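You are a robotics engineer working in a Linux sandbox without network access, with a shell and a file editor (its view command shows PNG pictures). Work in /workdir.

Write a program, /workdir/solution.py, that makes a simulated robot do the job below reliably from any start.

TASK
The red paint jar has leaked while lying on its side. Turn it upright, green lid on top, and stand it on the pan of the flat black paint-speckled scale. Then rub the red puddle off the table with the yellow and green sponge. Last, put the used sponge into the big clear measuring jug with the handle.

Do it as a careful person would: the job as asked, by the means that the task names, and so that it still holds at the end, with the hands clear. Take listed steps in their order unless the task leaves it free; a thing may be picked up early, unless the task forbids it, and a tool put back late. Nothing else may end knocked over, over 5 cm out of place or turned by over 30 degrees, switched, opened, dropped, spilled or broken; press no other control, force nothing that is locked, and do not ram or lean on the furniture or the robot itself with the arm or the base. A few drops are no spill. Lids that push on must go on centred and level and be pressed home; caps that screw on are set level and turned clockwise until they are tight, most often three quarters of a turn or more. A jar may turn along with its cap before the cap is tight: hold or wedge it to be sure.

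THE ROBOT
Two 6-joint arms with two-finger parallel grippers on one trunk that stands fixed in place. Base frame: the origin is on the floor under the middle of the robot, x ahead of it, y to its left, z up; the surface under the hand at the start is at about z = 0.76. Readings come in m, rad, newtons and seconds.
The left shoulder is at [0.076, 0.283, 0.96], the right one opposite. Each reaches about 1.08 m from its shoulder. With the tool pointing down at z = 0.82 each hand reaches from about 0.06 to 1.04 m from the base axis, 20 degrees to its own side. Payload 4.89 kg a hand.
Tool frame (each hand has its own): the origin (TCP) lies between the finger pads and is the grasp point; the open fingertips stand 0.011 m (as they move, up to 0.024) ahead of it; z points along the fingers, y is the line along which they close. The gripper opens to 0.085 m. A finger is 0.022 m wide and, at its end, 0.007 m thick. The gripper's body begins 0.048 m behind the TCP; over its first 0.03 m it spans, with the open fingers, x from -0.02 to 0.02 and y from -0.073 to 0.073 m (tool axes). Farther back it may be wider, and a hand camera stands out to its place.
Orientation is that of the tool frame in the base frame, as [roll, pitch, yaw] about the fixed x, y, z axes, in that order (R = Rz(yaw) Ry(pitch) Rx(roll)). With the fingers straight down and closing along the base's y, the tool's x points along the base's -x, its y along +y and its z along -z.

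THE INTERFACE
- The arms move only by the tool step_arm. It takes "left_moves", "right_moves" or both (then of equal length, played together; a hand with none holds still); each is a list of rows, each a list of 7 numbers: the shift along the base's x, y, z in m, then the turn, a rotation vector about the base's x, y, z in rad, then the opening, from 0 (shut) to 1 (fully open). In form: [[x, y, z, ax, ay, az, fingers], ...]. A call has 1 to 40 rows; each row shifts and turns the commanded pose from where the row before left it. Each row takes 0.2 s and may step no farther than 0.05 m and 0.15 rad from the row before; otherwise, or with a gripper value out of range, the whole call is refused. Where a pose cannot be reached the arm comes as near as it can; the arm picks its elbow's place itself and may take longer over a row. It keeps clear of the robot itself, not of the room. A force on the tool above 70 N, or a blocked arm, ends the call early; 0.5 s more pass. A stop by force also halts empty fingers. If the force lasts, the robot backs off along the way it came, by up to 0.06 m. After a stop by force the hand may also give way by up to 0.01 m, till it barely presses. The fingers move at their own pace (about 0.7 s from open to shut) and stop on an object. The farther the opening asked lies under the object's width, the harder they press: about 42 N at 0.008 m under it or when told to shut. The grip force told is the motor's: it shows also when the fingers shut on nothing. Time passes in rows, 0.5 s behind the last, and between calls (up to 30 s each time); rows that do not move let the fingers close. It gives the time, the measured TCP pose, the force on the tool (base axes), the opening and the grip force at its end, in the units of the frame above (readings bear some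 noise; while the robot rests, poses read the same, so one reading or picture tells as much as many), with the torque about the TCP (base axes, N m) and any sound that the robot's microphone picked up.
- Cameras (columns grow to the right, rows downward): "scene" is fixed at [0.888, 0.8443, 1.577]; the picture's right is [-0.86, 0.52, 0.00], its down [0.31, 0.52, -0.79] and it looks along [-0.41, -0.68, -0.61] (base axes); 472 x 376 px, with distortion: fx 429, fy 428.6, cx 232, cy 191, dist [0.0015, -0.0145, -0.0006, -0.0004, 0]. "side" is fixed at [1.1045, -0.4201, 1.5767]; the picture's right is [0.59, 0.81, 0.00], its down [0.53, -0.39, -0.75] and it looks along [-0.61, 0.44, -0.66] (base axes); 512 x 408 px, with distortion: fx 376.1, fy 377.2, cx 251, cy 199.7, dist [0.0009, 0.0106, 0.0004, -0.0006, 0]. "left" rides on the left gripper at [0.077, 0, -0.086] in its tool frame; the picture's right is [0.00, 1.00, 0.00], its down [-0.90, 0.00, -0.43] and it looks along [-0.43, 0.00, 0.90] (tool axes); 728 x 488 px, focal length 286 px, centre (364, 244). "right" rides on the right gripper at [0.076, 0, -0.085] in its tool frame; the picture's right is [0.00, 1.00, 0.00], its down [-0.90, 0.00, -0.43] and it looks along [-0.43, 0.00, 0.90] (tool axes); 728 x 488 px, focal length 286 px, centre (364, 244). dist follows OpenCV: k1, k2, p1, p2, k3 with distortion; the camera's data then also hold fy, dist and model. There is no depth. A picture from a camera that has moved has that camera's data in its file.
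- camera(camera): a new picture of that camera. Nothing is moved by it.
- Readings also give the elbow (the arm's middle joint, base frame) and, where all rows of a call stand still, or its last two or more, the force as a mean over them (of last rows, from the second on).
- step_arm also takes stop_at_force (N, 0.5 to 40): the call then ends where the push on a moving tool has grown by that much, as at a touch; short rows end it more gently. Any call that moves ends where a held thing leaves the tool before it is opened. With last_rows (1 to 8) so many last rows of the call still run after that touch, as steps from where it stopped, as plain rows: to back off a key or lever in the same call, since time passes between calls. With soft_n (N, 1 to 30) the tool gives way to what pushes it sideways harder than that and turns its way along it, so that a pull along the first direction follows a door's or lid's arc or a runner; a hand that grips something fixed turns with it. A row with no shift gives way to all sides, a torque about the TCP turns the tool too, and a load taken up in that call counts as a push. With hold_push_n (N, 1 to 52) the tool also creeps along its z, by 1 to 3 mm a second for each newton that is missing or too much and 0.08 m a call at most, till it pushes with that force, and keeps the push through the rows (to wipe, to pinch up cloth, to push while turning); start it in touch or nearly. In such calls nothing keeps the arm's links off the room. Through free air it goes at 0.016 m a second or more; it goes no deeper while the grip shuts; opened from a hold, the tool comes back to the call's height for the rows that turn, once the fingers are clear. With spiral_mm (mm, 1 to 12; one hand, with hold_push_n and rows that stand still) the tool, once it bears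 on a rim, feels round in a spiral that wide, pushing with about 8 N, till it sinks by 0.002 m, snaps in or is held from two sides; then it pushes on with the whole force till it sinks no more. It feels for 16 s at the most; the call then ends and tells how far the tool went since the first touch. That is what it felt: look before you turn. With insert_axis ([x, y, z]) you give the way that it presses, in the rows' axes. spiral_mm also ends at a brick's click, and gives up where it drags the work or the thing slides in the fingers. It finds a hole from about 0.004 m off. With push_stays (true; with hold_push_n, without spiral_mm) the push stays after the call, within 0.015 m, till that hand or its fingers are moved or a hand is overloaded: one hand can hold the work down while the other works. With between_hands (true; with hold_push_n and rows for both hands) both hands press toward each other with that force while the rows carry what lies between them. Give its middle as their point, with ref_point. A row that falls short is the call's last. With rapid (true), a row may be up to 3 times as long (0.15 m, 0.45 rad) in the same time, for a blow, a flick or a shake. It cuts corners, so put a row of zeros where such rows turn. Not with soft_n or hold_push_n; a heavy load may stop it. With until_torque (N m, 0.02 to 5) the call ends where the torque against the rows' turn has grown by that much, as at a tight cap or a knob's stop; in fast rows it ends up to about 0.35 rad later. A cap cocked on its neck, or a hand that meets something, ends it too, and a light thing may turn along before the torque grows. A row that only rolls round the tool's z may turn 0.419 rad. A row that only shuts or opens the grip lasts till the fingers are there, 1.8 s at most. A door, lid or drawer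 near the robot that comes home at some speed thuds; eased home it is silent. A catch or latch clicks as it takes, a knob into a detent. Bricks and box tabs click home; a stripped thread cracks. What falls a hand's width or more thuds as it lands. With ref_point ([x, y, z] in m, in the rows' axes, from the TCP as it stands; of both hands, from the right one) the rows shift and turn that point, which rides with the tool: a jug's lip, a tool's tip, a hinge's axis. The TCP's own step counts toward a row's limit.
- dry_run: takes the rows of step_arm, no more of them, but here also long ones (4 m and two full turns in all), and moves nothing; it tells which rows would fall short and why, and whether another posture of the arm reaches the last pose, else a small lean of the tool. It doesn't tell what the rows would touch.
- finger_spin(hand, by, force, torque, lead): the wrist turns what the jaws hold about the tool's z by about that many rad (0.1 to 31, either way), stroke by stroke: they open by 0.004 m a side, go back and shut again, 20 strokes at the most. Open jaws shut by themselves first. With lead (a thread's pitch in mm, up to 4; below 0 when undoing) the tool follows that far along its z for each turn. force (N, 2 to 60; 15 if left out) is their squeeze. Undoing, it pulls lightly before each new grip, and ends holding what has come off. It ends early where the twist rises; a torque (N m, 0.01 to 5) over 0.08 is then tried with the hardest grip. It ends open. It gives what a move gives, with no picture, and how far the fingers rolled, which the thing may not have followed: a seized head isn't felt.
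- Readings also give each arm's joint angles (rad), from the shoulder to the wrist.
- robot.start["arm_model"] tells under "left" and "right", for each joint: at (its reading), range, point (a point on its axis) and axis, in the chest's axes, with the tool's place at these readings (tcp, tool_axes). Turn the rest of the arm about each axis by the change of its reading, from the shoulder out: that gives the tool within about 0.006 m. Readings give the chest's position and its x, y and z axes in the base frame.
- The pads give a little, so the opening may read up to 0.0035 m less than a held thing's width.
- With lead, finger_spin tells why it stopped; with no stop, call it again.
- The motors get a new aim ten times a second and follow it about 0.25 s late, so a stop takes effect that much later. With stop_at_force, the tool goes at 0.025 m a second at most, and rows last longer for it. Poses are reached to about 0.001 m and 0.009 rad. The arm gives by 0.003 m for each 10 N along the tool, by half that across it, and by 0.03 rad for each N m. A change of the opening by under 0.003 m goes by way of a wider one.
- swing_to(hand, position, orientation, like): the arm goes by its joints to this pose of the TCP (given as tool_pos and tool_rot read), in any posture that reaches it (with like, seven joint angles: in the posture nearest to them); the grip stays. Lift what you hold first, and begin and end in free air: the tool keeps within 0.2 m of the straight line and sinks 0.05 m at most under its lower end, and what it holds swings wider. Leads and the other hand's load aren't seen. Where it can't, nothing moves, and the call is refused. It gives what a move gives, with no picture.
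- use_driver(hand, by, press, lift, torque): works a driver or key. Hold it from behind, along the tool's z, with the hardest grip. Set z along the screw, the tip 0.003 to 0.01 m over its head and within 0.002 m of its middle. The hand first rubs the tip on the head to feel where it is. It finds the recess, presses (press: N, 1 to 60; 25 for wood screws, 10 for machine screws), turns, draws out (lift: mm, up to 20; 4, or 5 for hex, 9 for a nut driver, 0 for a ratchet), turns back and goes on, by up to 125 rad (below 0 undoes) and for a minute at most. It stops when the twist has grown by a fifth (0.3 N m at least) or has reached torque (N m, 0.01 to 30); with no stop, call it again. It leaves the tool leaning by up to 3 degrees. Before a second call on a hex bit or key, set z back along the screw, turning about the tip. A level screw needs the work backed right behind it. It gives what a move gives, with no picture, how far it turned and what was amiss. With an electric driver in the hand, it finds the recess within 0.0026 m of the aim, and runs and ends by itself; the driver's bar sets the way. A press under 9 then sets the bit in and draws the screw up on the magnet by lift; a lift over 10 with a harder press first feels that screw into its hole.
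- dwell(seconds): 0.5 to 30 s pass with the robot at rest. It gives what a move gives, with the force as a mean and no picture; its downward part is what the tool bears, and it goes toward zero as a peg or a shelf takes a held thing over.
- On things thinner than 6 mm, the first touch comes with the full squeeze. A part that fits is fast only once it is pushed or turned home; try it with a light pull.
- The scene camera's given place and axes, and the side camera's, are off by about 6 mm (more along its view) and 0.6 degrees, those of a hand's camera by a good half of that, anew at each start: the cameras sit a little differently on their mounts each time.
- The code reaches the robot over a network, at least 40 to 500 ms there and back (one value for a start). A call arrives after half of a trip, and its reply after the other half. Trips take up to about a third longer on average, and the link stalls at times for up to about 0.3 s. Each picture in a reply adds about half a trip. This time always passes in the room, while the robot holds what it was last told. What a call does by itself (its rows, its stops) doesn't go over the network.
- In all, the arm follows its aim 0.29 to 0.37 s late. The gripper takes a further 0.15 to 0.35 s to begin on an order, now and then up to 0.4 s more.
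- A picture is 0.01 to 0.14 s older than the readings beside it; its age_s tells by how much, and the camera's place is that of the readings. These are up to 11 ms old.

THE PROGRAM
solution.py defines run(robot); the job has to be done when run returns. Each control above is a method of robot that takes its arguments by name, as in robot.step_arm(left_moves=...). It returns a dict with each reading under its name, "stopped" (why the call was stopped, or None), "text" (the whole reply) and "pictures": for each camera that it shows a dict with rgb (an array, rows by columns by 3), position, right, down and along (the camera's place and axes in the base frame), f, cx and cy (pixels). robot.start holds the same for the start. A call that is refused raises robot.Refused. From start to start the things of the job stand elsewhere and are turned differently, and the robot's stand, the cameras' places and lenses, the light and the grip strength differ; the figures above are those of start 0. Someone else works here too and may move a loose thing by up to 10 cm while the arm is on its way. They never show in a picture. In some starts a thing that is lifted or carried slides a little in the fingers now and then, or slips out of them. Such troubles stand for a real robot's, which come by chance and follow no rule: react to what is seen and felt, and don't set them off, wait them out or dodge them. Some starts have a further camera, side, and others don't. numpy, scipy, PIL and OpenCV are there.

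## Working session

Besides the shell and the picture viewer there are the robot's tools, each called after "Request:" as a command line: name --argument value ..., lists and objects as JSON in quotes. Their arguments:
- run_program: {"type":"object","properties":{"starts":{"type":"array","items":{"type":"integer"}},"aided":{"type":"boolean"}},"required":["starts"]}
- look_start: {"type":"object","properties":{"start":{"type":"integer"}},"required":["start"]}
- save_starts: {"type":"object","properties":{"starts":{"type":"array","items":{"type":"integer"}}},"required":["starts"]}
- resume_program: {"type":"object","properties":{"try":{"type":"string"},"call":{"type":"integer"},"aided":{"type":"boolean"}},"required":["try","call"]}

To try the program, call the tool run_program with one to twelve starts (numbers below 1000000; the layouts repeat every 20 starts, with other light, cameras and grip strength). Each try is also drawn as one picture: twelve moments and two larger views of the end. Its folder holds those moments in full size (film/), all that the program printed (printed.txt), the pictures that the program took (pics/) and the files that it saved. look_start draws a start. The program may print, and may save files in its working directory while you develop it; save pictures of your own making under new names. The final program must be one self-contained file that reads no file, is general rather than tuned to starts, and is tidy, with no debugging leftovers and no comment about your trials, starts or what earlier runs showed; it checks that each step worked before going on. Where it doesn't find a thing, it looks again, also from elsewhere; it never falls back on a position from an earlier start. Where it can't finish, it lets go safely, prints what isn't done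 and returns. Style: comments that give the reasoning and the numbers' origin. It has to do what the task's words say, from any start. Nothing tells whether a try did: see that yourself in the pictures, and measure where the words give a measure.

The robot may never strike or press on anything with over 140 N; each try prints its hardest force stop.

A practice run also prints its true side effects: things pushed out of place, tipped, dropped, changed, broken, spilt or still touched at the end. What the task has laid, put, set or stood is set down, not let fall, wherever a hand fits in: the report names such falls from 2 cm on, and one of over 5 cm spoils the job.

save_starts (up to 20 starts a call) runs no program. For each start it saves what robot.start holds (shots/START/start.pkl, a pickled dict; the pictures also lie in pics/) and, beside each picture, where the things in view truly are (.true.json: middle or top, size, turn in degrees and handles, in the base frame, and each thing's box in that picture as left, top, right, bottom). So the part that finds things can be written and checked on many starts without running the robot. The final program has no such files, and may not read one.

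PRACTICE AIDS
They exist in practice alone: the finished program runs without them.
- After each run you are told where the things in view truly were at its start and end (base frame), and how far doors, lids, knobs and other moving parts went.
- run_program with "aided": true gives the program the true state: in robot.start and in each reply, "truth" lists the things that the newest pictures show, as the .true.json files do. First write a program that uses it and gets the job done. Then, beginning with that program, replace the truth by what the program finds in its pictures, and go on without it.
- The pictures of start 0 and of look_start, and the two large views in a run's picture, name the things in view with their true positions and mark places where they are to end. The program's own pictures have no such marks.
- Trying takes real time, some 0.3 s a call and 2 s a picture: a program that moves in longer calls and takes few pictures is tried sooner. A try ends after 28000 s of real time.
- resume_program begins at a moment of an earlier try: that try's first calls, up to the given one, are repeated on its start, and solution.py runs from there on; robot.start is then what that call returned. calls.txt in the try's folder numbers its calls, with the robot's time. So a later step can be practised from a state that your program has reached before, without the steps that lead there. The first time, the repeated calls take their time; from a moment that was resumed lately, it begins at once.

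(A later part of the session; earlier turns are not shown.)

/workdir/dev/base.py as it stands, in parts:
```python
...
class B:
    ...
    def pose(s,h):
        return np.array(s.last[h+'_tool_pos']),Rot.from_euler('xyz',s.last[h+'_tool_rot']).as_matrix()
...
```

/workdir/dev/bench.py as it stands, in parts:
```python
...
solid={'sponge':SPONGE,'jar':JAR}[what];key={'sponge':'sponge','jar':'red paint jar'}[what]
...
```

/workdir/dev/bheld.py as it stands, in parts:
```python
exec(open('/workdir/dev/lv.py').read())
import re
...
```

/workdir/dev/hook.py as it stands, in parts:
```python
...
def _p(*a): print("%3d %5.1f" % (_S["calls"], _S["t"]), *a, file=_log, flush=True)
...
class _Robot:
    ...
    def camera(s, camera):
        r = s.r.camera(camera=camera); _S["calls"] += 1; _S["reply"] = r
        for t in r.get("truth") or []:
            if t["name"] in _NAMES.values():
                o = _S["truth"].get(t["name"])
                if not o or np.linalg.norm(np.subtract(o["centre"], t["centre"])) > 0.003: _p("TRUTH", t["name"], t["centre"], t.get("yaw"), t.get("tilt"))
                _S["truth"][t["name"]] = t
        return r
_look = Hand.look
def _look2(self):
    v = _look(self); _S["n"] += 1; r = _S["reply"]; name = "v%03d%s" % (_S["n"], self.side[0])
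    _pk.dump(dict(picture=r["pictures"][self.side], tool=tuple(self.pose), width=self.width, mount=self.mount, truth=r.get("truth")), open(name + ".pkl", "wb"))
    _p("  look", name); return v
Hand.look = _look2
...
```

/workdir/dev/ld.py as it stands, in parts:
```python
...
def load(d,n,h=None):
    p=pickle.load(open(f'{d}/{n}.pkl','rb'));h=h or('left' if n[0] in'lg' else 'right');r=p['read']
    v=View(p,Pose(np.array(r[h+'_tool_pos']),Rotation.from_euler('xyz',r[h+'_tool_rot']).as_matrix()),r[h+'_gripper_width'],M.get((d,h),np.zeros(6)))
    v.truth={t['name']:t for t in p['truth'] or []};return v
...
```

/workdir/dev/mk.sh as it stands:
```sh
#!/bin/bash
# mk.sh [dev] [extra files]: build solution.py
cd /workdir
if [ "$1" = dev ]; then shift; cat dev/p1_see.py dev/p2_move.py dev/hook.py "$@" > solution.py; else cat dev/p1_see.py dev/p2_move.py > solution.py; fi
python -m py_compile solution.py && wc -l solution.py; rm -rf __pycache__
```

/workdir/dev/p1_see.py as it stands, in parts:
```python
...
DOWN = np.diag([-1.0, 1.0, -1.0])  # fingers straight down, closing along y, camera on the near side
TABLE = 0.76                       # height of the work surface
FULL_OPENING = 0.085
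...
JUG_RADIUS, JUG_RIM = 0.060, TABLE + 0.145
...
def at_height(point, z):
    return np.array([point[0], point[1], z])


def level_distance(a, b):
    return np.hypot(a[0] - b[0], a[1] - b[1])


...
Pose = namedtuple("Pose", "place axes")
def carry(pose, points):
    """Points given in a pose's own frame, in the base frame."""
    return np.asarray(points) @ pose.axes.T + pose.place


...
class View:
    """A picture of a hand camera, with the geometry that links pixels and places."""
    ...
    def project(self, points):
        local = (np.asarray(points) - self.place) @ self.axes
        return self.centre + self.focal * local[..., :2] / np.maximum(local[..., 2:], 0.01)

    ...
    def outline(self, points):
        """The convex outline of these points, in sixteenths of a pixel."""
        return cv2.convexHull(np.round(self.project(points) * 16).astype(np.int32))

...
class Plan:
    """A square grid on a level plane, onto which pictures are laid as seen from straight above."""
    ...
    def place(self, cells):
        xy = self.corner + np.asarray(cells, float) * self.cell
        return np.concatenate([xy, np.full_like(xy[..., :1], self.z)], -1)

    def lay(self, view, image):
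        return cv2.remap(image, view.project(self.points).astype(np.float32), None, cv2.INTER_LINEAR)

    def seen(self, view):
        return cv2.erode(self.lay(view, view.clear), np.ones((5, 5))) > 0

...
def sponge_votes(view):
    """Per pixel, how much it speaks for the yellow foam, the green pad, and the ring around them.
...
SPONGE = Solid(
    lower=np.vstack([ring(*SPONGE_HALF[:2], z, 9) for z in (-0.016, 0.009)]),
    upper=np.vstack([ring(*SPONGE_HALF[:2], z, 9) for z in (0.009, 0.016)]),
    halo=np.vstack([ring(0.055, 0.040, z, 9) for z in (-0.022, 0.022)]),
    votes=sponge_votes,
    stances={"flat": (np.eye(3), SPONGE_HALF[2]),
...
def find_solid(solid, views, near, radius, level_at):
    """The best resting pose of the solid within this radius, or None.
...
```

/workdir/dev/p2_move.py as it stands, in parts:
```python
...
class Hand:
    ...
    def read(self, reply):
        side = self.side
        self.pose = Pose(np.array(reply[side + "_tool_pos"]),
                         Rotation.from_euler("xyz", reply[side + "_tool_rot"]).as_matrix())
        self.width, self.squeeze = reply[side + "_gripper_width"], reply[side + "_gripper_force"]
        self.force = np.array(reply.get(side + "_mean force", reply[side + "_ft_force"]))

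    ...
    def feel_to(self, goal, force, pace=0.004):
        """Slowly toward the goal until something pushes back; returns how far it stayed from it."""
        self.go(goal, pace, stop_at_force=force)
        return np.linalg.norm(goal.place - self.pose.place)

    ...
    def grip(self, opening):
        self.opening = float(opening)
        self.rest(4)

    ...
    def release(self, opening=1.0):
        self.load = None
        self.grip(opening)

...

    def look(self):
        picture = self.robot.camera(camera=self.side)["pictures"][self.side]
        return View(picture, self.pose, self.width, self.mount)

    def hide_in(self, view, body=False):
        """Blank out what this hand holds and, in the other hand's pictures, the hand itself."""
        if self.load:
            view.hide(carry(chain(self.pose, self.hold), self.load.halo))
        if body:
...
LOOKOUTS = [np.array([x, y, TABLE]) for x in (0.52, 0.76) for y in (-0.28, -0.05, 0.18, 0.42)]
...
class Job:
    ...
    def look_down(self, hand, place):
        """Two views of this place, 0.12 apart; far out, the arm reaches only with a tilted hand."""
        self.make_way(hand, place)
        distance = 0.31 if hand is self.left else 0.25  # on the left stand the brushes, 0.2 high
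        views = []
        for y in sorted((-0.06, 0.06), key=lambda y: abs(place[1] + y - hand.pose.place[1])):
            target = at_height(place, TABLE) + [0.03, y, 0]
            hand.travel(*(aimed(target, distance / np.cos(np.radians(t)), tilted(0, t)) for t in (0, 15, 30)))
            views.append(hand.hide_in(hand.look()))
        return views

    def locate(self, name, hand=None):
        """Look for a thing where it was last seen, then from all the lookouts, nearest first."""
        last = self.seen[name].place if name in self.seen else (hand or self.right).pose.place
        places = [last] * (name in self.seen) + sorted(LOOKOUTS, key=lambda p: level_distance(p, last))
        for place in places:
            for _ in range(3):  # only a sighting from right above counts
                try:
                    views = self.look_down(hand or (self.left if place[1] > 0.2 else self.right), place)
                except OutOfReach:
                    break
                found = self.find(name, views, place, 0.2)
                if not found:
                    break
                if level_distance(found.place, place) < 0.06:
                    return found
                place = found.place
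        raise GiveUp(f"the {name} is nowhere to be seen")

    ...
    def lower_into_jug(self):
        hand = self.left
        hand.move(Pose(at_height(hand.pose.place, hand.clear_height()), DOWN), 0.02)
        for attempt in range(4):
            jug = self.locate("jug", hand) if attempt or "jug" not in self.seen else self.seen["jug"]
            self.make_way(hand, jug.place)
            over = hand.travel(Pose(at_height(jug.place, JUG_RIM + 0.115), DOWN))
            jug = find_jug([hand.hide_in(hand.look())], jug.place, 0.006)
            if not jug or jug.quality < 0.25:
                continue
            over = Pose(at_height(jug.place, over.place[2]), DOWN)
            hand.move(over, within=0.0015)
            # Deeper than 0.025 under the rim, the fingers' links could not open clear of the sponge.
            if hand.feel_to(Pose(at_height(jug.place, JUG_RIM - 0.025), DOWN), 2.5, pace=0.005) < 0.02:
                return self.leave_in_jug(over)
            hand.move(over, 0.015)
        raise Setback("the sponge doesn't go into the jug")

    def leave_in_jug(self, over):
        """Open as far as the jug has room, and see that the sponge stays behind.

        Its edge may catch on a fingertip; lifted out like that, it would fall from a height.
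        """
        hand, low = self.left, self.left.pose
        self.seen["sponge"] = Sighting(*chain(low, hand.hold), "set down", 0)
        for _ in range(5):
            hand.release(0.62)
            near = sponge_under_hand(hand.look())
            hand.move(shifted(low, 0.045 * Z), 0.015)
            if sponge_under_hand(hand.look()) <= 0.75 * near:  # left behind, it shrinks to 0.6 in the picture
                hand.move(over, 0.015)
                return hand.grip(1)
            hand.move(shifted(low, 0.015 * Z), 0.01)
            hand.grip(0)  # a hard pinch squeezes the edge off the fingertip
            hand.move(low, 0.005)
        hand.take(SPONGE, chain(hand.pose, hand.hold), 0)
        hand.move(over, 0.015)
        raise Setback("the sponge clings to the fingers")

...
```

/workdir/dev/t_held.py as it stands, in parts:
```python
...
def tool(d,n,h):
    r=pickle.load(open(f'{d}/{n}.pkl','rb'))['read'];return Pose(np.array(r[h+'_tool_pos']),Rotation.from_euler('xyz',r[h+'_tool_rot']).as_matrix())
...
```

Request:
resume_program --try "021_start1101" --call 92

```text
start 1101: the program ran to its end; ended at 220 s after 40 calls; force stops 0; side effects: none; picture: runs/023_start1101/film.png
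truly, at the start (base frame, m): red paint jar middle [0.863, -0.089, 0.796], turned 90.0 degrees; paint scale pan top [0.618, 0.1, 0.778], turned -90.0 degrees; sponge middle [0.523, -0.152, 0.776]; measuring jug middle [0.615, 0.383, 0.832], turned -14.0 degrees
truly, at the end (base frame, m): red paint jar middle [0.618, 0.097, 0.841], turned 20.0 degrees; paint scale pan top [0.618, 0.1, 0.778], turned -90.0 degrees; sponge middle [0.523, -0.152, 0.776]; measuring jug middle [0.615, 0.383, 0.832], turned -14.0 degrees; lamp adapter middle [0.774, -0.492, 0.782], turned 90.0 degrees; clamp lamp key middle [0.692, -0.617, 0.794], slid to -0.0 (shut 0.0, open 0.002); narrow flat brush middle [0.746, 0.548, 0.865], turned -40.0 degrees; lamp cord middle [0.777, -0.611, 0.78]; wide flat brush middle [0.755, 0.597, 0.865], turned -160.0 degrees; paint jar lid middle [0.809, -0.011, 0.796], turned 90.0 degrees; paint jar lid middle [0.618, 0.097, 0.896], turned 20.0 degrees; detail brush middle [0.794, 0.565, 0.865], turned 80.0 degrees; blue paint jar middle [0.864, -0.011, 0.796], turned 90.0 degrees
truly, parts that move: paint scale tare button slides from 0 (shut) to 2 (open) mm: -0 at the start, -0 to -0 on the way, -0 at the end; lemon tube lid turns from 0 (shut) to 150 (open) degrees: -0 at the start, -0 to -0 on the way, -0 at the end; ochre tube lid turns from 0 (shut) to 150 (open) degrees: -0 at the start, -0 to -0 on the way, -0 at the end; magenta tube lid turns from 0 (shut) to 150 (open) degrees: 0 at the start, 0 to 0 on the way, 0 at the end; clamp lamp key slides from 0 (shut) to 2 (open) mm: -0 at the start, -0 to -0 on the way, -0 at the end
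0 None med 85.0 p25 34.0 white 0.250 [80.4 54.  32.5]
1 None med 70.0 p25 27.0 white 0.071 [66.2 43.7 25.2]
2 None med 67.0 p25 25.0 white 0.014 [63.4 41.7 23.8]
3 None med 76.0 p25 30.0 white 0.203 [72.  47.8 27.9]
4 None med 70.0 p25 27.0 white 0.065 [66.1 43.6 25.1]
5 None med 64.0 p25 24.0 white 0.011 [60.9 39.9 22.6]
6 None med 69.0 p25 26.0 white 0.028 [65.2 43.  24.6]
7 None med 80.0 p25 32.0 white 0.236 [75.6 50.5 29.7]
8 None med 69.0 p25 26.0 white 0.022 [64.9 42.7 24.5]
9 None med 75.0 p25 30.0 white 0.198 [71.4 47.5 27.7]
10 None med 74.0 p25 29.0 white 0.184 [70.2 46.6 27.1]
11 None med 77.0 p25 30.0 white 0.219 [73.2 48.8 28.6]
12 None med 68.0 p25 26.0 white 0.017 [64.4 42.4 24.3]
13 None med 71.0 p25 27.0 white 0.117 [67.1 44.3 25.6]
14 None med 72.0 p25 28.0 white 0.161 [68.5 45.4 26.3]
15 None med 69.0 p25 27.0 white 0.043 [65.7 43.3 24.9]
16 None med 72.0 p25 28.0 white 0.158 [68.4 45.3 26.2]
17 None med 76.0 p25 30.0 white 0.205 [72.1 47.9 28. ]
18 None med 76.0 p25 30.0 white 0.204 [72.  47.9 28. ]
19 None med 76.0 p25 30.0 white 0.200 [71.6 47.6 27.8]
20 None med 71.0 p25 27.0 white 0.101 [66.7 44.1 25.4]
21 None med 78.0 p25 30.0 white 0.221 [73.4 48.9 28.7]
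22 None med 71.0 p25 27.0 white 0.101 [66.7 44.1 25.4]
23 None med 68.0 p25 26.0 white 0.016 [64.3 42.3 24.2]
24 None med 73.0 p25 28.0 white 0.170 [69.1 45.8 26.6]
25 None med 69.0 p25 26.0 white 0.026 [65.1 42.9 24.6]
26 None med 73.0 p25 28.0 white 0.173 [69.3 46.  26.7]
27 None med 73.0 p25 28.0 white 0.165 [68.8 45.5 26.4]
28 None med 69.0 p25 26.0 white 0.027 [65.2 42.9 24.7]
29 None med 83.0 p25 33.0 white 0.247 [78.6 52.6 31.2]
```

```bash
cd /workdir; cat > /tmp/b.py <<'E'
import glob,cv2,numpy as np,sys
for d in sorted(glob.glob('runs/021_start*'))+sorted(glob.glob('runs/015_start*')):
    w=[]
    for f in sorted(glob.glob(d+'/pics/*_right.png')):
        im=cv2.imread(f).astype(np.float32); v=im.max(2); s=(v-im.min(2))/np.maximum(v,1)
        w.append(((v>250)&(s<0.08)).mean())
    if w: print(d[5:],len(w),'frac>4%%: %.2f'%np.mean(np.array(w)>0.04),'>8%%: %.2f'%np.mean(np.array(w)>0.08),'med %.3f max %.3f'%(np.median(w),max(w)))
E
python /tmp/b.py
```

```text
021_start1000 27 frac>4%: 0.41 >8%: 0.26 med 0.027 max 0.147
021_start1101 38 frac>4%: 0.71 >8%: 0.45 med 0.070 max 0.265
021_start1202 27 frac>4%: 0.19 >8%: 0.07 med 0.001 max 0.152
021_start1303 27 frac>4%: 0.15 >8%: 0.15 med 0.005 max 0.159
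021_start1404 27 frac>4%: 0.04 >8%: 0.00 med 0.000 max 0.074
021_start1505 27 frac>4%: 0.78 >8%: 0.63 med 0.115 max 0.294
021_start1606 27 frac>4%: 0.19 >8%: 0.07 med 0.000 max 0.169
021_start1707 27 frac>4%: 0.00 >8%: 0.00 med 0.000 max 0.010
021_start1808 28 frac>4%: 0.86 >8%: 0.75 med 0.140 max 0.375
021_start1909 27 frac>4%: 0.11 >8%: 0.07 med 0.000 max 0.098
021_start2010 27 frac>4%: 0.00 >8%: 0.00 med 0.000 max 0.012
021_start2111 27 frac>4%: 0.00 >8%: 0.00 med 0.000 max 0.010
015_start14 27 frac>4%: 0.37 >8%: 0.22 med 0.011 max 0.257
015_start16 27 frac>4%: 0.11 >8%: 0.04 med 0.002 max 0.116
015_start18 27 frac>4%: 0.59 >8%: 0.26 med 0.044 max 0.288
015_start19 27 frac>4%: 0.33 >8%: 0.11 med 0.018 max 0.230
015_start23 27 frac>4%: 0.93 >8%: 0.81 med 0.143 max 0.256
015_start25 31 frac>4%: 0.52 >8%: 0.23 med 0.046 max 0.293
015_start30 27 frac>4%: 0.26 >8%: 0.15 med 0.012 max 0.145
015_start31 27 frac>4%: 0.70 >8%: 0.59 med 0.088 max 0.403
015_start33 27 frac>4%: 0.22 >8%: 0.11 med 0.006 max 0.120
015_start48 31 frac>4%: 0.77 >8%: 0.48 med 0.080 max 0.325
015_start49 36 frac>4%: 0.50 >8%: 0.36 med 0.042 max 0.232
015_start62 27 frac>4%: 0.52 >8%: 0.44 med 0.045 max 0.358
```

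```bash
cd /workdir; cat > dev/lv.py <<'E'
import pickle,glob,time,sys,os
exec(open('/workdir/dev/p1_see.py').read())
np.set_printoptions(precision=3,suppress=True,linewidth=200)
GAIN=float(os.environ.get('GAIN',1))
def lv(d,n):
    f=glob.glob(f'{d}/v{int(n):03d}?.pkl')[0];p=pickle.load(open(f,'rb'))
    if GAIN!=1: p['picture']=dict(p['picture'],rgb=np.uint8(np.clip(p['picture']['rgb']*GAIN,0,255)))
    v=View(p['picture'],Pose(*p['tool']),p['width'],p['mount']);v.truth={t['name']:t for t in p['truth'] or []};v.width=p['width'];return v
def draw(v,solid=None,pose=None,gain=1.0,crop=None,zoom=2):
    im=np.uint8(np.clip(255*(v.rgb/255.)**(1/gain),0,255))[...,::-1].copy()
    im=cv2.resize(im,None,fx=zoom,fy=zoom,interpolation=cv2.INTER_CUBIC)
    if solid:
        for part,c in((solid.lower,(255,0,255)),(solid.upper,(255,255,0))):
            cv2.polylines(im,[np.int32(v.outline(carry(pose,part))*zoom)],True,c,1,cv2.LINE_AA,4)
    if crop is not None:
        c=np.int32(v.project(crop[0])*zoom);r=crop[1]*zoom
        im=cv2.copyMakeBorder(im,r,r,r,r,cv2.BORDER_CONSTANT);c=np.clip(c,0,np.array(im.shape[1::-1])-2*r);im=im[c[1]:c[1]+2*r,c[0]:c[0]+2*r]
    return im
def sheet(ims,cols,out='dev/v.png'):
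    h=max(i.shape[0] for i in ims);w=max(i.shape[1] for i in ims)
    ims=[cv2.copyMakeBorder(i,0,h-i.shape[0],0,w-i.shape[1],cv2.BORDER_CONSTANT) for i in ims]
    while len(ims)%cols:ims.append(np.zeros_like(ims[0]))
    cv2.imwrite(out,np.vstack([np.hstack(ims[i:i+cols]) for i in range(0,len(ims),cols)]))
E
nproc; time python dev/bench.py sponge 'runs/015_start*'; GAIN=1.2 python dev/bench.py sponge 'runs/015_start*'
```

```text
2
hit 51 err mm [ 1.891  3.731 15.151] yaw [ 0.544  2.224 83.957] q [0.51  0.681 0.816 0.891]
  low q [('015/48/022r', 'flat', np.float64(0.51)), ('015/49/050r', 'on its side', np.float64(0.57)), ('015/16/026r', 'flat', np.float64(0.62)), ('015/48/037l', 'on its end', np.float64(0.66)), ('015/31/024r', 'flat', np.float64(0.67))]
  far [('015/25/022r', 'flat', np.float64(15.2), 84), ('015/48/022r', 'flat', np.float64(10.0), 1), ('015/23/020r', 'flat', np.float64(9.6), 1), ('015/49/050r', 'on its side', np.float64(9.0), 0), ('015/16/015l', 'flat', np.float64(4.0), 1)]
close 12 err mm [2.029 2.861 4.302] yaw [0.681 1.509 2.687] q [0.678 0.765 0.876 0.908]
  low q [('015/23/026r', 'flat', np.float64(0.68)), ('015/18/026r', 'flat', np.float64(0.76)), ('015/25/030r', 'flat', np.float64(0.77)), ('015/16/030r', 'flat', np.float64(0.82)), ('015/62/026r', 'flat', np.float64(0.86))]
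  far [('015/25/030r', 'flat', np.float64(4.3), 1), ('015/48/030r', 'flat', np.float64(2.6), 2), ('015/62/026r', 'flat', np.float64(2.9), 1), ('015/18/026r', 'flat', np.float64(2.2), 1), ('015/14/026r', 'flat', np.float64(2.6), 0)]
false 3 [('015/49/036l', 'flipped', np.float64(0.58), array([0.803, 0.345])), ('015/49/038l', 'flipped', np.float64(0.55), array([0.922, 0.242])), ('015/49/033l', 'flipped', np.float64(0.51), array([0.789, 0.323]))]
miss [('miss', '015/48/024r', np.float64(0.14))]
hit 37 err mm [ 1.887  3.042 11.267] yaw [0.389 3.533 8.167] q [0.417 0.567 0.752 0.884]
  low q [('015/16/026r', 'flat', np.float64(0.42)), ('015/14/011l', 'flat', np.float64(0.48)), ('015/18/033l', 'on its end', np.float64(0.55)), ('015/23/011l', 'flat', np.float64(0.57)), ('015/16/022r', 'flat', np.float64(0.57))]
  far [('015/23/020r', 'flat', np.float64(11.3), 2), ('015/14/011l', 'flat', np.float64(3.0), 8), ('015/30/018r', 'flat', np.float64(2.5), 3), ('015/16/010r', 'flat', np.float64(3.1), 2), ('015/16/028r', 'flat', np.float64(3.6), 0)]
close 7 err mm [2.643 4.711 7.463] yaw [0.875 1.827 2.449] q [0.413 0.552 0.793 0.904]
  low q [('015/31/028r', 'flat', np.float64(0.41)), ('015/23/026r', 'flat', np.float64(0.64)), ('015/16/030r', 'flat', np.float64(0.69)), ('015/49/026r', 'flat', np.float64(0.79)), ('015/33/026r', 'flat', np.float64(0.85))]
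  far [('015/16/030r', 'flat', np.float64(7.5), 0), ('015/31/028r', 'flat', np.float64(2.9), 1), ('015/49/026r', 'flat', np.float64(2.6), 1), ('015/14/026r', 'flat', np.float64(2.7), 0), ('015/30/026r', 'flat', np.float64(2.2), 1)]
false 3 [('015/49/036l', 'flipped', np.float64(0.57), array([0.802, 0.346])), ('015/49/038l', 'flipped', np.float64(0.53), array([0.921, 0.242])), ('015/49/033l', 'flipped', np.float64(0.5), array([0.788, 0.322]))]
miss [('miss', '015/18/024r', np.float64(0.0)), ('closemiss', '015/18/026r', 0), ('miss', '015/19/022r', np.float64(0.14)), ('miss', '015/19/024r', np.float64(0.0)), ('closemiss', '015/19/026r', 0), ('miss', '015/25/022r', np.float64(0.12)), ('miss', '015/25/024r', np.float64(0.0)), ('miss', '015/25/026r', np.float64(0.06)), ('closemiss', '015/25/030r', 0), ('miss', '015/31/026r', np.float64(0.0)), ('miss', '015/48/024r', np.float64(0.14)), ('miss', '015/48/028r', np.float64(0.05)), ('closemiss', '015/48/030r', 0), ('miss', '015/62/024r', np.float64(0.0)), ('closemiss', '015/62/026r', 0)]
real	0m34.478s
user	0m48.324s
sys	0m2.896s
```

```bash
cd /workdir; cat > /tmp/a.py <<'E'
exec(open('/workdir/dev/lv.py').read())
ims=[]
for s,ns in ((18,(24,25,26)),(19,(24,25,26)),(25,(26,27,30)),(48,(28,29,30)),(62,(24,25,26)),(31,(26,27,28))):
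  for n in ns:
    v=lv(f'runs/015_start{s}',n)
    if 'sponge' not in v.truth: continue
    c=np.array(v.truth['sponge']['centre']); close=v.tool.place[2]<.9
    im=draw(v,crop=(c,130 if close else 65),zoom=2); im=cv2.resize(im,(260,260),interpolation=cv2.INTER_AREA)
    cv2.putText(im,f'{s}/{n}',(5,20),0,.6,(255,0,255),2); ims.append(im)
sheet(ims,6)
E
GAIN=1.2 python /tmp/a.py
```

```text
(no output)
```

View /workdir/dev/v.png

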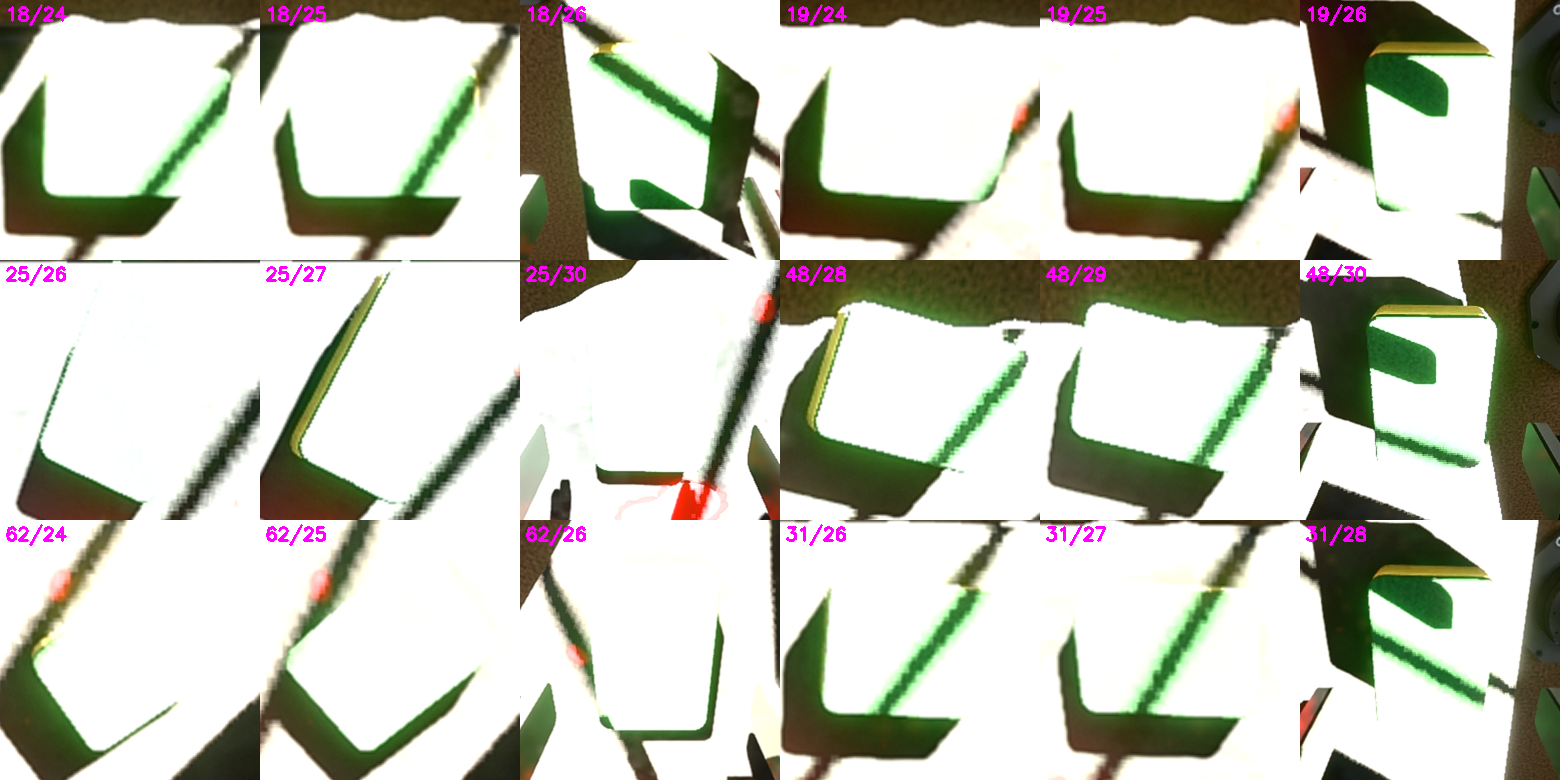

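Request:
save_starts --starts '[5000,5001,5002,5003,5004,5005,5006,5007,5008,5009,5010,5011,5012,5013,5014,5015,5016,5017,5018,5019]'

```text
shots/5000: start.pkl, pics/000_scene.true.json, pics/000_right.true.json, pics/000_left.true.json, pics/000_side.true.json
shots/5001: start.pkl, pics/000_scene.true.json, pics/000_right.true.json, pics/000_left.true.json, pics/000_side.true.json
shots/5002: start.pkl, pics/000_scene.true.json, pics/000_right.true.json, pics/000_left.true.json, pics/000_side.true.json
shots/5003: start.pkl, pics/000_scene.true.json, pics/000_right.true.json, pics/000_left.true.json, pics/000_side.true.json
shots/5004: start.pkl, pics/000_scene.true.json, pics/000_right.true.json, pics/000_left.true.json, pics/000_side.true.json
shots/5005: start.pkl, pics/000_scene.true.json, pics/000_right.true.json, pics/000_left.true.json, pics/000_side.true.json
shots/5006: start.pkl, pics/000_scene.true.json, pics/000_right.true.json, pics/000_left.true.json, pics/000_side.true.json
shots/5007: start.pkl, pics/000_scene.true.json, pics/000_right.true.json, pics/000_left.true.json, pics/000_side.true.json
shots/5008: start.pkl, pics/000_scene.true.json, pics/000_right.true.json, pics/000_left.true.json, pics/000_side.true.json
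shots/5009: start.pkl, pics/000_scene.true.json, pics/000_right.true.json, pics/000_left.true.json, pics/000_side.true.json
shots/5010: start.pkl, pics/000_scene.true.json, pics/000_right.true.json, pics/000_left.true.json, pics/000_side.true.json
shots/5011: start.pkl, pics/000_scene.true.json, pics/000_right.true.json, pics/000_left.true.json, pics/000_side.true.json
shots/5012: start.pkl, pics/000_scene.true.json, pics/000_right.true.json, pics/000_left.true.json, pics/000_side.true.json
shots/5013: start.pkl, pics/000_scene.true.json, pics/000_right.true.json, pics/000_left.true.json, pics/000_side.true.json
shots/5014: start.pkl, pics/000_scene.true.json, pics/000_right.true.json, pics/000_left.true.json, pics/000_side.true.json
shots/5015: start.pkl, pics/000_scene.true.json, pics/000_right.true.json, pics/000_left.true.json, pics/000_side.true.json
shots/5016: start.pkl, pics/000_scene.true.json, pics/000_right.true.json, pics/000_left.true.json, pics/000_side.true.json
shots/5017: start.pkl, pics/000_scene.true.json, pics/000_right.true.json, pics/000_left.true.json, pics/000_side.true.json
shots/5018: start.pkl, pics/000_scene.true.json, pics/000_right.true.json, pics/000_left.true.json, pics/000_side.true.json
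shots/5019: start.pkl, pics/000_scene.true.json, pics/000_right.true.json, pics/000_left.true.json, pics/000_side.true.json
```

Request:
save_starts --starts '[5020,5021,5022,5023,5024,5025,5026,5027,5028,5029,5030,5031,5032,5033,5034,5035,5036,5037,5038,5039]'

```text
shots/5020: start.pkl, pics/000_scene.true.json, pics/000_right.true.json, pics/000_left.true.json, pics/000_side.true.json
shots/5021: start.pkl, pics/000_scene.true.json, pics/000_right.true.json, pics/000_left.true.json, pics/000_side.true.json
shots/5022: start.pkl, pics/000_scene.true.json, pics/000_right.true.json, pics/000_left.true.json, pics/000_side.true.json
shots/5023: start.pkl, pics/000_scene.true.json, pics/000_right.true.json, pics/000_left.true.json, pics/000_side.true.json
shots/5024: start.pkl, pics/000_scene.true.json, pics/000_right.true.json, pics/000_left.true.json, pics/000_side.true.json
shots/5025: start.pkl, pics/000_scene.true.json, pics/000_right.true.json, pics/000_left.true.json, pics/000_side.true.json
shots/5026: start.pkl, pics/000_scene.true.json, pics/000_right.true.json, pics/000_left.true.json, pics/000_side.true.json
shots/5027: start.pkl, pics/000_scene.true.json, pics/000_right.true.json, pics/000_left.true.json, pics/000_side.true.json
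shots/5028: start.pkl, pics/000_scene.true.json, pics/000_right.true.json, pics/000_left.true.json, pics/000_side.true.json
shots/5029: start.pkl, pics/000_scene.true.json, pics/000_right.true.json, pics/000_left.true.json, pics/000_side.true.json
shots/5030: start.pkl, pics/000_scene.true.json, pics/000_right.true.json, pics/000_left.true.json, pics/000_side.true.json
shots/5031: start.pkl, pics/000_scene.true.json, pics/000_right.true.json, pics/000_left.true.json, pics/000_side.true.json
shots/5032: start.pkl, pics/000_scene.true.json, pics/000_right.true.json, pics/000_left.true.json, pics/000_side.true.json
shots/5033: start.pkl, pics/000_scene.true.json, pics/000_right.true.json, pics/000_left.true.json, pics/000_side.true.json
shots/5034: start.pkl, pics/000_scene.true.json, pics/000_right.true.json, pics/000_left.true.json, pics/000_side.true.json
shots/5035: start.pkl, pics/000_scene.true.json, pics/000_right.true.json, pics/000_left.true.json, pics/000_side.true.json
shots/5036: start.pkl, pics/000_scene.true.json, pics/000_right.true.json, pics/000_left.true.json, pics/000_side.true.json
shots/5037: start.pkl, pics/000_scene.true.json, pics/000_right.true.json, pics/000_left.true.json, pics/000_side.true.json
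shots/5038: start.pkl, pics/000_scene.true.json, pics/000_right.true.json, pics/000_left.true.json, pics/000_side.true.json
shots/5039: start.pkl, pics/000_scene.true.json, pics/000_right.true.json, pics/000_left.true.json, pics/000_side.true.json
```

```bash
cd /workdir; ls shots | tr '\n' ' '; ls shots/5000 shots/5000/pics
```

```text
0 1 10 11 12 120 13 14 141 15 16 162 17 18 183 19 2 204 225 246 267 288 3 309 330 351 372 393 4 414 435 456 477 498 5 5000 5001 5002 5003 5004 5005 5006 5007 5008 5009 5010 5011 5012 5013 5014 5015 5016 5017 5018 5019 5020 5021 5022 5023 5024 5025 5026 5027 5028 5029 5030 5031 5032 5033 5034 5035 5036 5037 5038 5039 519 6 7 8 9 shots/5000:
pics
start.pkl

shots/5000/pics:
000_left.json
000_left.png
000_left.true.json
000_right.json
000_right.png
000_right.true.json
000_scene.json
000_scene.png
000_scene.true.json
000_side.json
000_side.png
000_side.true.json
```

```bash
cd /workdir; cat > /tmp/c.py <<'E'
exec(open('/workdir/dev/lv.py').read())
import json
rows=[];ims=[]
for d in sorted(glob.glob('shots/*'),key=lambda s:int(s[6:])):
    S=pickle.load(open(d+'/start.pkl','rb'));row=[int(d[6:])]
    for side in('right','left'):
        p=S['pictures'][side];tool=Pose(np.array(S[side+'_tool_pos']),Rotation.from_euler('xyz',S[side+'_tool_rot']).as_matrix())
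        v=View(p,tool,0.085,np.zeros(6))
        pl=Plan((0.62,-0.30),TABLE,0.09,0.003)
        g=pl.lay(v,v.g)[pl.seen(v)]; lit=g[g>150]
        row.append(np.median(lit) if len(lit)>50 else np.nan)
        if side=='right':
            T={t['name']:t for t in json.load(open(d+'/pics/000_right.true.json'))} if isinstance(json.load(open(d+'/pics/000_right.true.json')),list) else None
            if T and 'sponge' in T:
                c=np.array(T['sponge']['centre'])+[0,0,.016];pl=Plan(c,c[2],0.02,0.002)
                r=pl.lay(v,v.r);gg=pl.lay(v,v.g);m=gg>150
                row.append(np.median(r[m]) if m.sum()>50 else np.nan)
            else: row.append(np.nan)
    rows.append(row)
A=np.array(rows);print(len(A))
print('right table',np.sort(A[:,1]).round())
print('right pad R',np.sort(A[:,2]).round())
print('left table',np.sort(A[:,3]).round())
m=~np.isnan(A[:,1]+A[:,3]);print('corr',np.corrcoef(A[m,1],A[m,3])[0,1],m.sum())
print(A[np.argsort(-np.nan_to_num(A[:,2]))][:10])
E
python /tmp/c.py
```

```text
80
right table [187. 196. 198. 203. 205. 209. 210. 210. 210. 212. 213. 214. 215. 215. 216. 216. 216. 216. 217. 218. 218. 218. 219. 220. 220. 221. 222. 223. 223. 224. 226. 226. 227. 227. 228. 228. 228. 229. 229.
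 229. 230. 230. 232. 232. 232. 233. 233. 233. 234. 234. 234. 235. 236. 237. 239. 239. 239. 240. 240. 241. 242. 242. 243. 243. 244. 244. 244. 245. 245. 247. 248. 249. 250. 250. 251. 251. 252. 254.
 254. 255.]
right pad R [nan nan nan nan nan nan nan nan nan nan nan nan nan nan nan nan nan nan nan nan nan nan nan nan nan nan nan nan nan nan nan nan nan nan nan nan nan nan nan nan nan nan nan nan nan nan nan nan nan
 nan nan nan nan nan nan nan nan nan nan nan nan nan nan nan nan nan nan nan nan nan nan nan nan nan nan nan nan nan nan nan]
left table [190. 199. 202. 203. 206. 210. 210. 211. 212. 212. 215. 216. 216. 216. 217. 218. 219. 219. 220. 221. 221. 221. 221. 221. 223. 223. 224. 224. 226. 227. 227. 228. 229. 230. 231. 232. 232. 232. 232.
 232. 232. 235. 237. 239. 239. 240. 240. 240. 240. 242. 243. 243. 243. 244. 244. 245. 245. 245. 246. 247. 247. 249. 249. 252. 253. 253. 254. 254. 254. 254. 254. 255. 255. 255. 255. 255. 255. 255.
 255. 255.]
corr 0.005046884121155395 80
[[  0.    228.625     nan 249.343]
 [  1.    227.109     nan 254.531]
 [  2.    205.122     nan 254.707]
 [  3.    227.842     nan 247.007]
 [  4.    210.068     nan 210.183]
 [  5.    231.613     nan 228.611]
 [  6.    250.602     nan 239.25 ]
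 [  7.    214.97      nan 205.609]
 [  8.    233.261     nan 232.   ]
 [  9.    216.375     nan 254.312]]
```

```bash
cd /workdir; cat > /tmp/a.py <<'E'
exec(open('/workdir/dev/lv.py').read())
ims=[]
for n,near in ((33,(0.79,0.32)),(36,(0.8,0.345)),(38,(0.92,0.24))):
    vs=[lv('runs/015_start49',k) for k in (n,n+1)]
    s=find_solid(SPONGE,vs,np.array([*near,TABLE]),.1,lambda p:TABLE); print(s and (s.place,s.stance,s.quality))
    for v in vs:
        ims.append(cv2.resize(draw(v,SPONGE,s,crop=(s.place,90),zoom=2),(300,300)))
        seed,(foam,pad,halo)=sponge_votes(v); v.rgb=np.uint8(np.dstack([np.clip(foam,0,1)*255,np.clip(pad,0,1)*255,np.clip(-foam,0,1)*120]))
        ims.append(cv2.resize(draw(v,SPONGE,s,crop=(s.place,90),zoom=2),(300,300)))
sheet(ims,4)
E
python /tmp/a.py
```

```text
(array([0.789, 0.322, 0.776]), 'flipped', np.float64(0.5093789742179651))
(array([0.803, 0.345, 0.776]), 'flipped', np.float64(0.5762484905505271))
(array([0.921, 0.242, 0.776]), 'flipped', np.float64(0.5510181263330654))
```

View /workdir/dev/v.png

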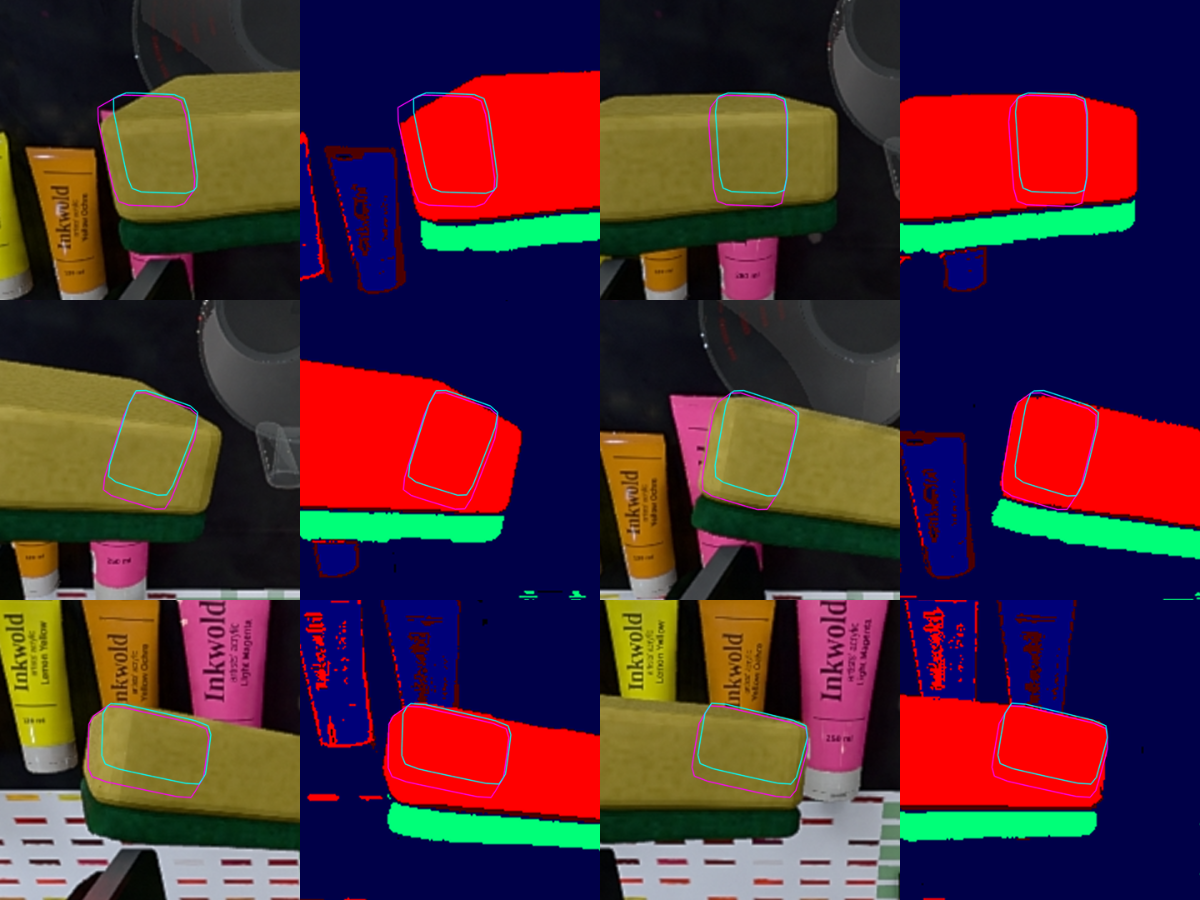

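```bash
cd /workdir; ls -d runs/022*; cat runs/022*/printed.txt | head -60; cat dev/x_jug2.py
```

```text
runs/022_start49
0.8863 0.62 w 0.0533 0.1 t 2.1 [-0.11  0.02 -0.11] lifted F [ 0.23  0.11 -0.09] jug [0.696, 0.447, 0.832]
0.8864 0.7 w 0.0601 0.1 t 2.1 [ 0.02 -0.14 -0.02] lifted F [ 0.14  0.1  -0.01] jug [0.696, 0.447, 0.832]
0.8856 0.78 w 0.0658 0.0 t 2.0 [-0.07 -0.02  0.12] lifted F [0.19 0.   0.1 ] jug [0.696, 0.447, 0.832]
0.8816 0.58 w 0.0494 0.1 t 1.9 [-0.03  0.08 -0.12] lifted F [-0.09  0.05 -0.04] jug [0.696, 0.447, 0.832]
0.8819 0.64 w 0.0541 0.1 t 1.9 [ 0.07  0.06 -0.09] lifted F [-0.14 -0.11 -0.07] jug [0.696, 0.447, 0.832]
0.8824 0.7 w 0.0599 0.0 t 1.9 [ 0.   -0.18  0.06] lifted F [-0.11  0.05 -0.23] jug [0.696, 0.447, 0.832]
0.8788 0.52 w 0.0438 0.1 t 1.9 [-0.17 -0.59  0.01] lifted F [-0.08 -0.14  0.09] jug [0.696, 0.448, 0.832]
0.8779 0.58 w 0.0465 0.1 t 2.1 [-0.22 -0.22  0.26] lifted F [-0.16 -0.12 -1.73] jug [0.696, 0.448, 0.838]
0.8737 0.46 w 0.0398 0.5 t 2.1 [-0.4  -0.14  0.96] lifted F [-0.38 -0.06  0.54] jug [0.696, 0.448, 0.832]
0.874 0.52 w 0.0436 0.2 t 1.9 [-0.1  -0.6   0.67] lifted F [-0.3  -0.28  0.06] jug [0.696, 0.449, 0.832]
0.8741 0.58 w 0.0441 0.1 t 6.3 [-0.14  0.21  0.54] lifted F [-0.11 -0.02 -1.8 ] jug [0.696, 0.448, 0.837]

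def _J(h):
    h.look(); return [t for t in _S["reply"]["truth"] if t["name"] == "measuring jug"][0]["centre"]
def run(robot):
    r = _Robot(robot); h = Hand(r, "left"); h.opening = 0.24; low = h.pose
    def to(z): h.move(Pose(at_height(low.place, z), DOWN), 0.004, within=0.0007)
    to(0.885); h.grip(0.55)
    for z, os in ((0.886, (0.62, 0.7, 0.78)), (0.882, (0.58, 0.64, 0.7)), (0.878, (0.52, 0.58, 0.64)), (0.874, (0.46, 0.52, 0.58))):
        for o in os:
            h.grip(0.44); to(z); t = _S["t"]; h.grip(o); t = _S["t"] - t; zz = h.pose.place[2]; w, q, f = h.width, h.squeeze, h.force
            h.play([np.r_[0.002 * Z, 0, 0, 0]] * 3 + [np.zeros(6)] * 3); j = _J(h)
            print(round(zz, 4), o, "w", w, q, "t", round(t, 1), f, "lifted F", h.force, "jug", j)
            if j[2] > 0.8335:
                to(z); break
    h.grip(0.44); to(0.95)
```

```bash
cd /workdir; python - <<'E'
import re
p='dev/p2_move.py'; s=open(p).read()
def rep(a,b):
    global s
    assert s.count(a)==1,a
    s=s.replace(a,b)
rep('''    def look(self):
        picture = self.robot.camera(camera=self.side)["pictures"][self.side]
        return View(picture, self.pose, self.width, self.mount)
''','''    def look(self):
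        """The exposure varies by a tenth from picture to picture, so a dazzled one is worth taking again."""
        views = []
        while len(views) < 5 and all(view.white.mean() > 0.05 for view in views):
            picture = self.robot.camera(camera=self.side)["pictures"][self.side]
            views.append(View(picture, self.pose, self.width, self.mount))
        return min(views, key=lambda view: view.white.mean())
''')
rep('''        distance = 0.31 if hand is self.left else 0.25  # on the left stand the brushes, 0.2 high
''','''        distance = 0.31 if hand is self.left or place[1] > 0.2 else 0.25  # on the left stand the brushes, 0.2 high
''')
rep('''        """Look for a thing where it was last seen, then from all the lookouts, nearest first."""
        last = self.seen[name].place if name in self.seen else (hand or self.right).pose.place
        places = [last] * (name in self.seen) + sorted(LOOKOUTS, key=lambda p: level_distance(p, last))
        for place in places:
            for _ in range(3):  # only a sighting from right above counts
                try:
                    views = self.look_down(hand or (self.left if place[1] > 0.2 else self.right), place)
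''','''        """Look for a thing where it was last seen, then from all the lookouts, nearest first.

        Unless a hand is named, the nearer one looks first; the other's camera may be less dazzled.
        """
        last = self.seen[name].place if name in self.seen else (hand or self.right).pose.place
        lookouts = sorted(LOOKOUTS, key=lambda p: level_distance(p, last))
        for swap, place in [*itertools.product((False, True), [last] * (name in self.seen)),
                            *itertools.product((False, True), lookouts)]:
            looker = hand or (self.left if (place[1] > 0.2) != swap else self.right)
            for _ in range(3):  # only a sighting from right above counts
                try:
                    views = self.look_down(looker, place)
''')
rep('''            # Deeper than 0.025 under the rim, the fingers' links could not open clear of the sponge.
            if hand.feel_to(Pose(at_height(jug.place, JUG_RIM - 0.025), DOWN), 2.5, pace=0.005) < 0.02:
''','''            # Deeper than 0.02 under the rim, the fingers' links have no room to open clear of the sponge.
            if hand.feel_to(Pose(at_height(jug.place, JUG_RIM - 0.02), DOWN), 2.5, pace=0.005) < 0.012:
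''')
rep('''            hand.release(0.62)
''','''            hand.release(0.6)
            if hand.width < 0.6 * FULL_OPENING - 0.002:  # wedged in the rim, the links would lift the jug
                hand.grip(hand.width / FULL_OPENING - 0.06)
''')
open(p,'w').write(s)
p='dev/hook.py'; s=open(p).read()
rep('''    v = _look(self); _S["n"] += 1; r = _S["reply"]; name = "v%03d%s" % (_S["n"], self.side[0])
''','''    _S["replies"] = []; v = _look(self); _S["n"] += 1; name = "v%03d%s" % (_S["n"], self.side[0])
    r = [r for r in _S["replies"] if np.array_equal(r["pictures"][self.side]["rgb"], v.rgb)][0]
''')
rep('''_p("  look", name); return v''','''_p("  look", name, len(_S["replies"]), "white %.2f" % v.white.mean()); return v''')
rep('''_S["reply"] = r
''','''_S["reply"] = r; _S.setdefault("replies", []).append(r)
''')
open(p,'w').write(s)
E
bash dev/mk.sh; awk 'length>120{print FILENAME": "FNR": "length}' dev/p1_see.py dev/p2_move.py
```

```text
1280 solution.py
dev/p1_see.py: 302: 121
dev/p1_see.py: 324: 124
dev/p2_move.py: 229: 121
dev/p2_move.py: 230: 121
dev/p2_move.py: 518: 127
dev/p2_move.py: 588: 121
```

```bash
cd /workdir; python - <<'E'
import cv2,numpy as np
a=[cv2.resize(cv2.imread(f'shots/5003/pics/000_{n}.png'),(800,640),interpolation=cv2.INTER_CUBIC) for n in('scene','side')]
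cv2.imwrite('dev/v.png',np.hstack(a))
import json
for n in ('scene','side'):
    T=json.load(open(f'shots/5003/pics/000_{n}.true.json'))
    T=T if isinstance(T,list) else list(T.values())[-1]
    for t in T:
        if isinstance(t,dict) and ('lamp' in t['name'] or 'brush' in t['name']): print(n,t['name'],t.get('centre'),t.get('size'))
E
```

```text
(no output)
```

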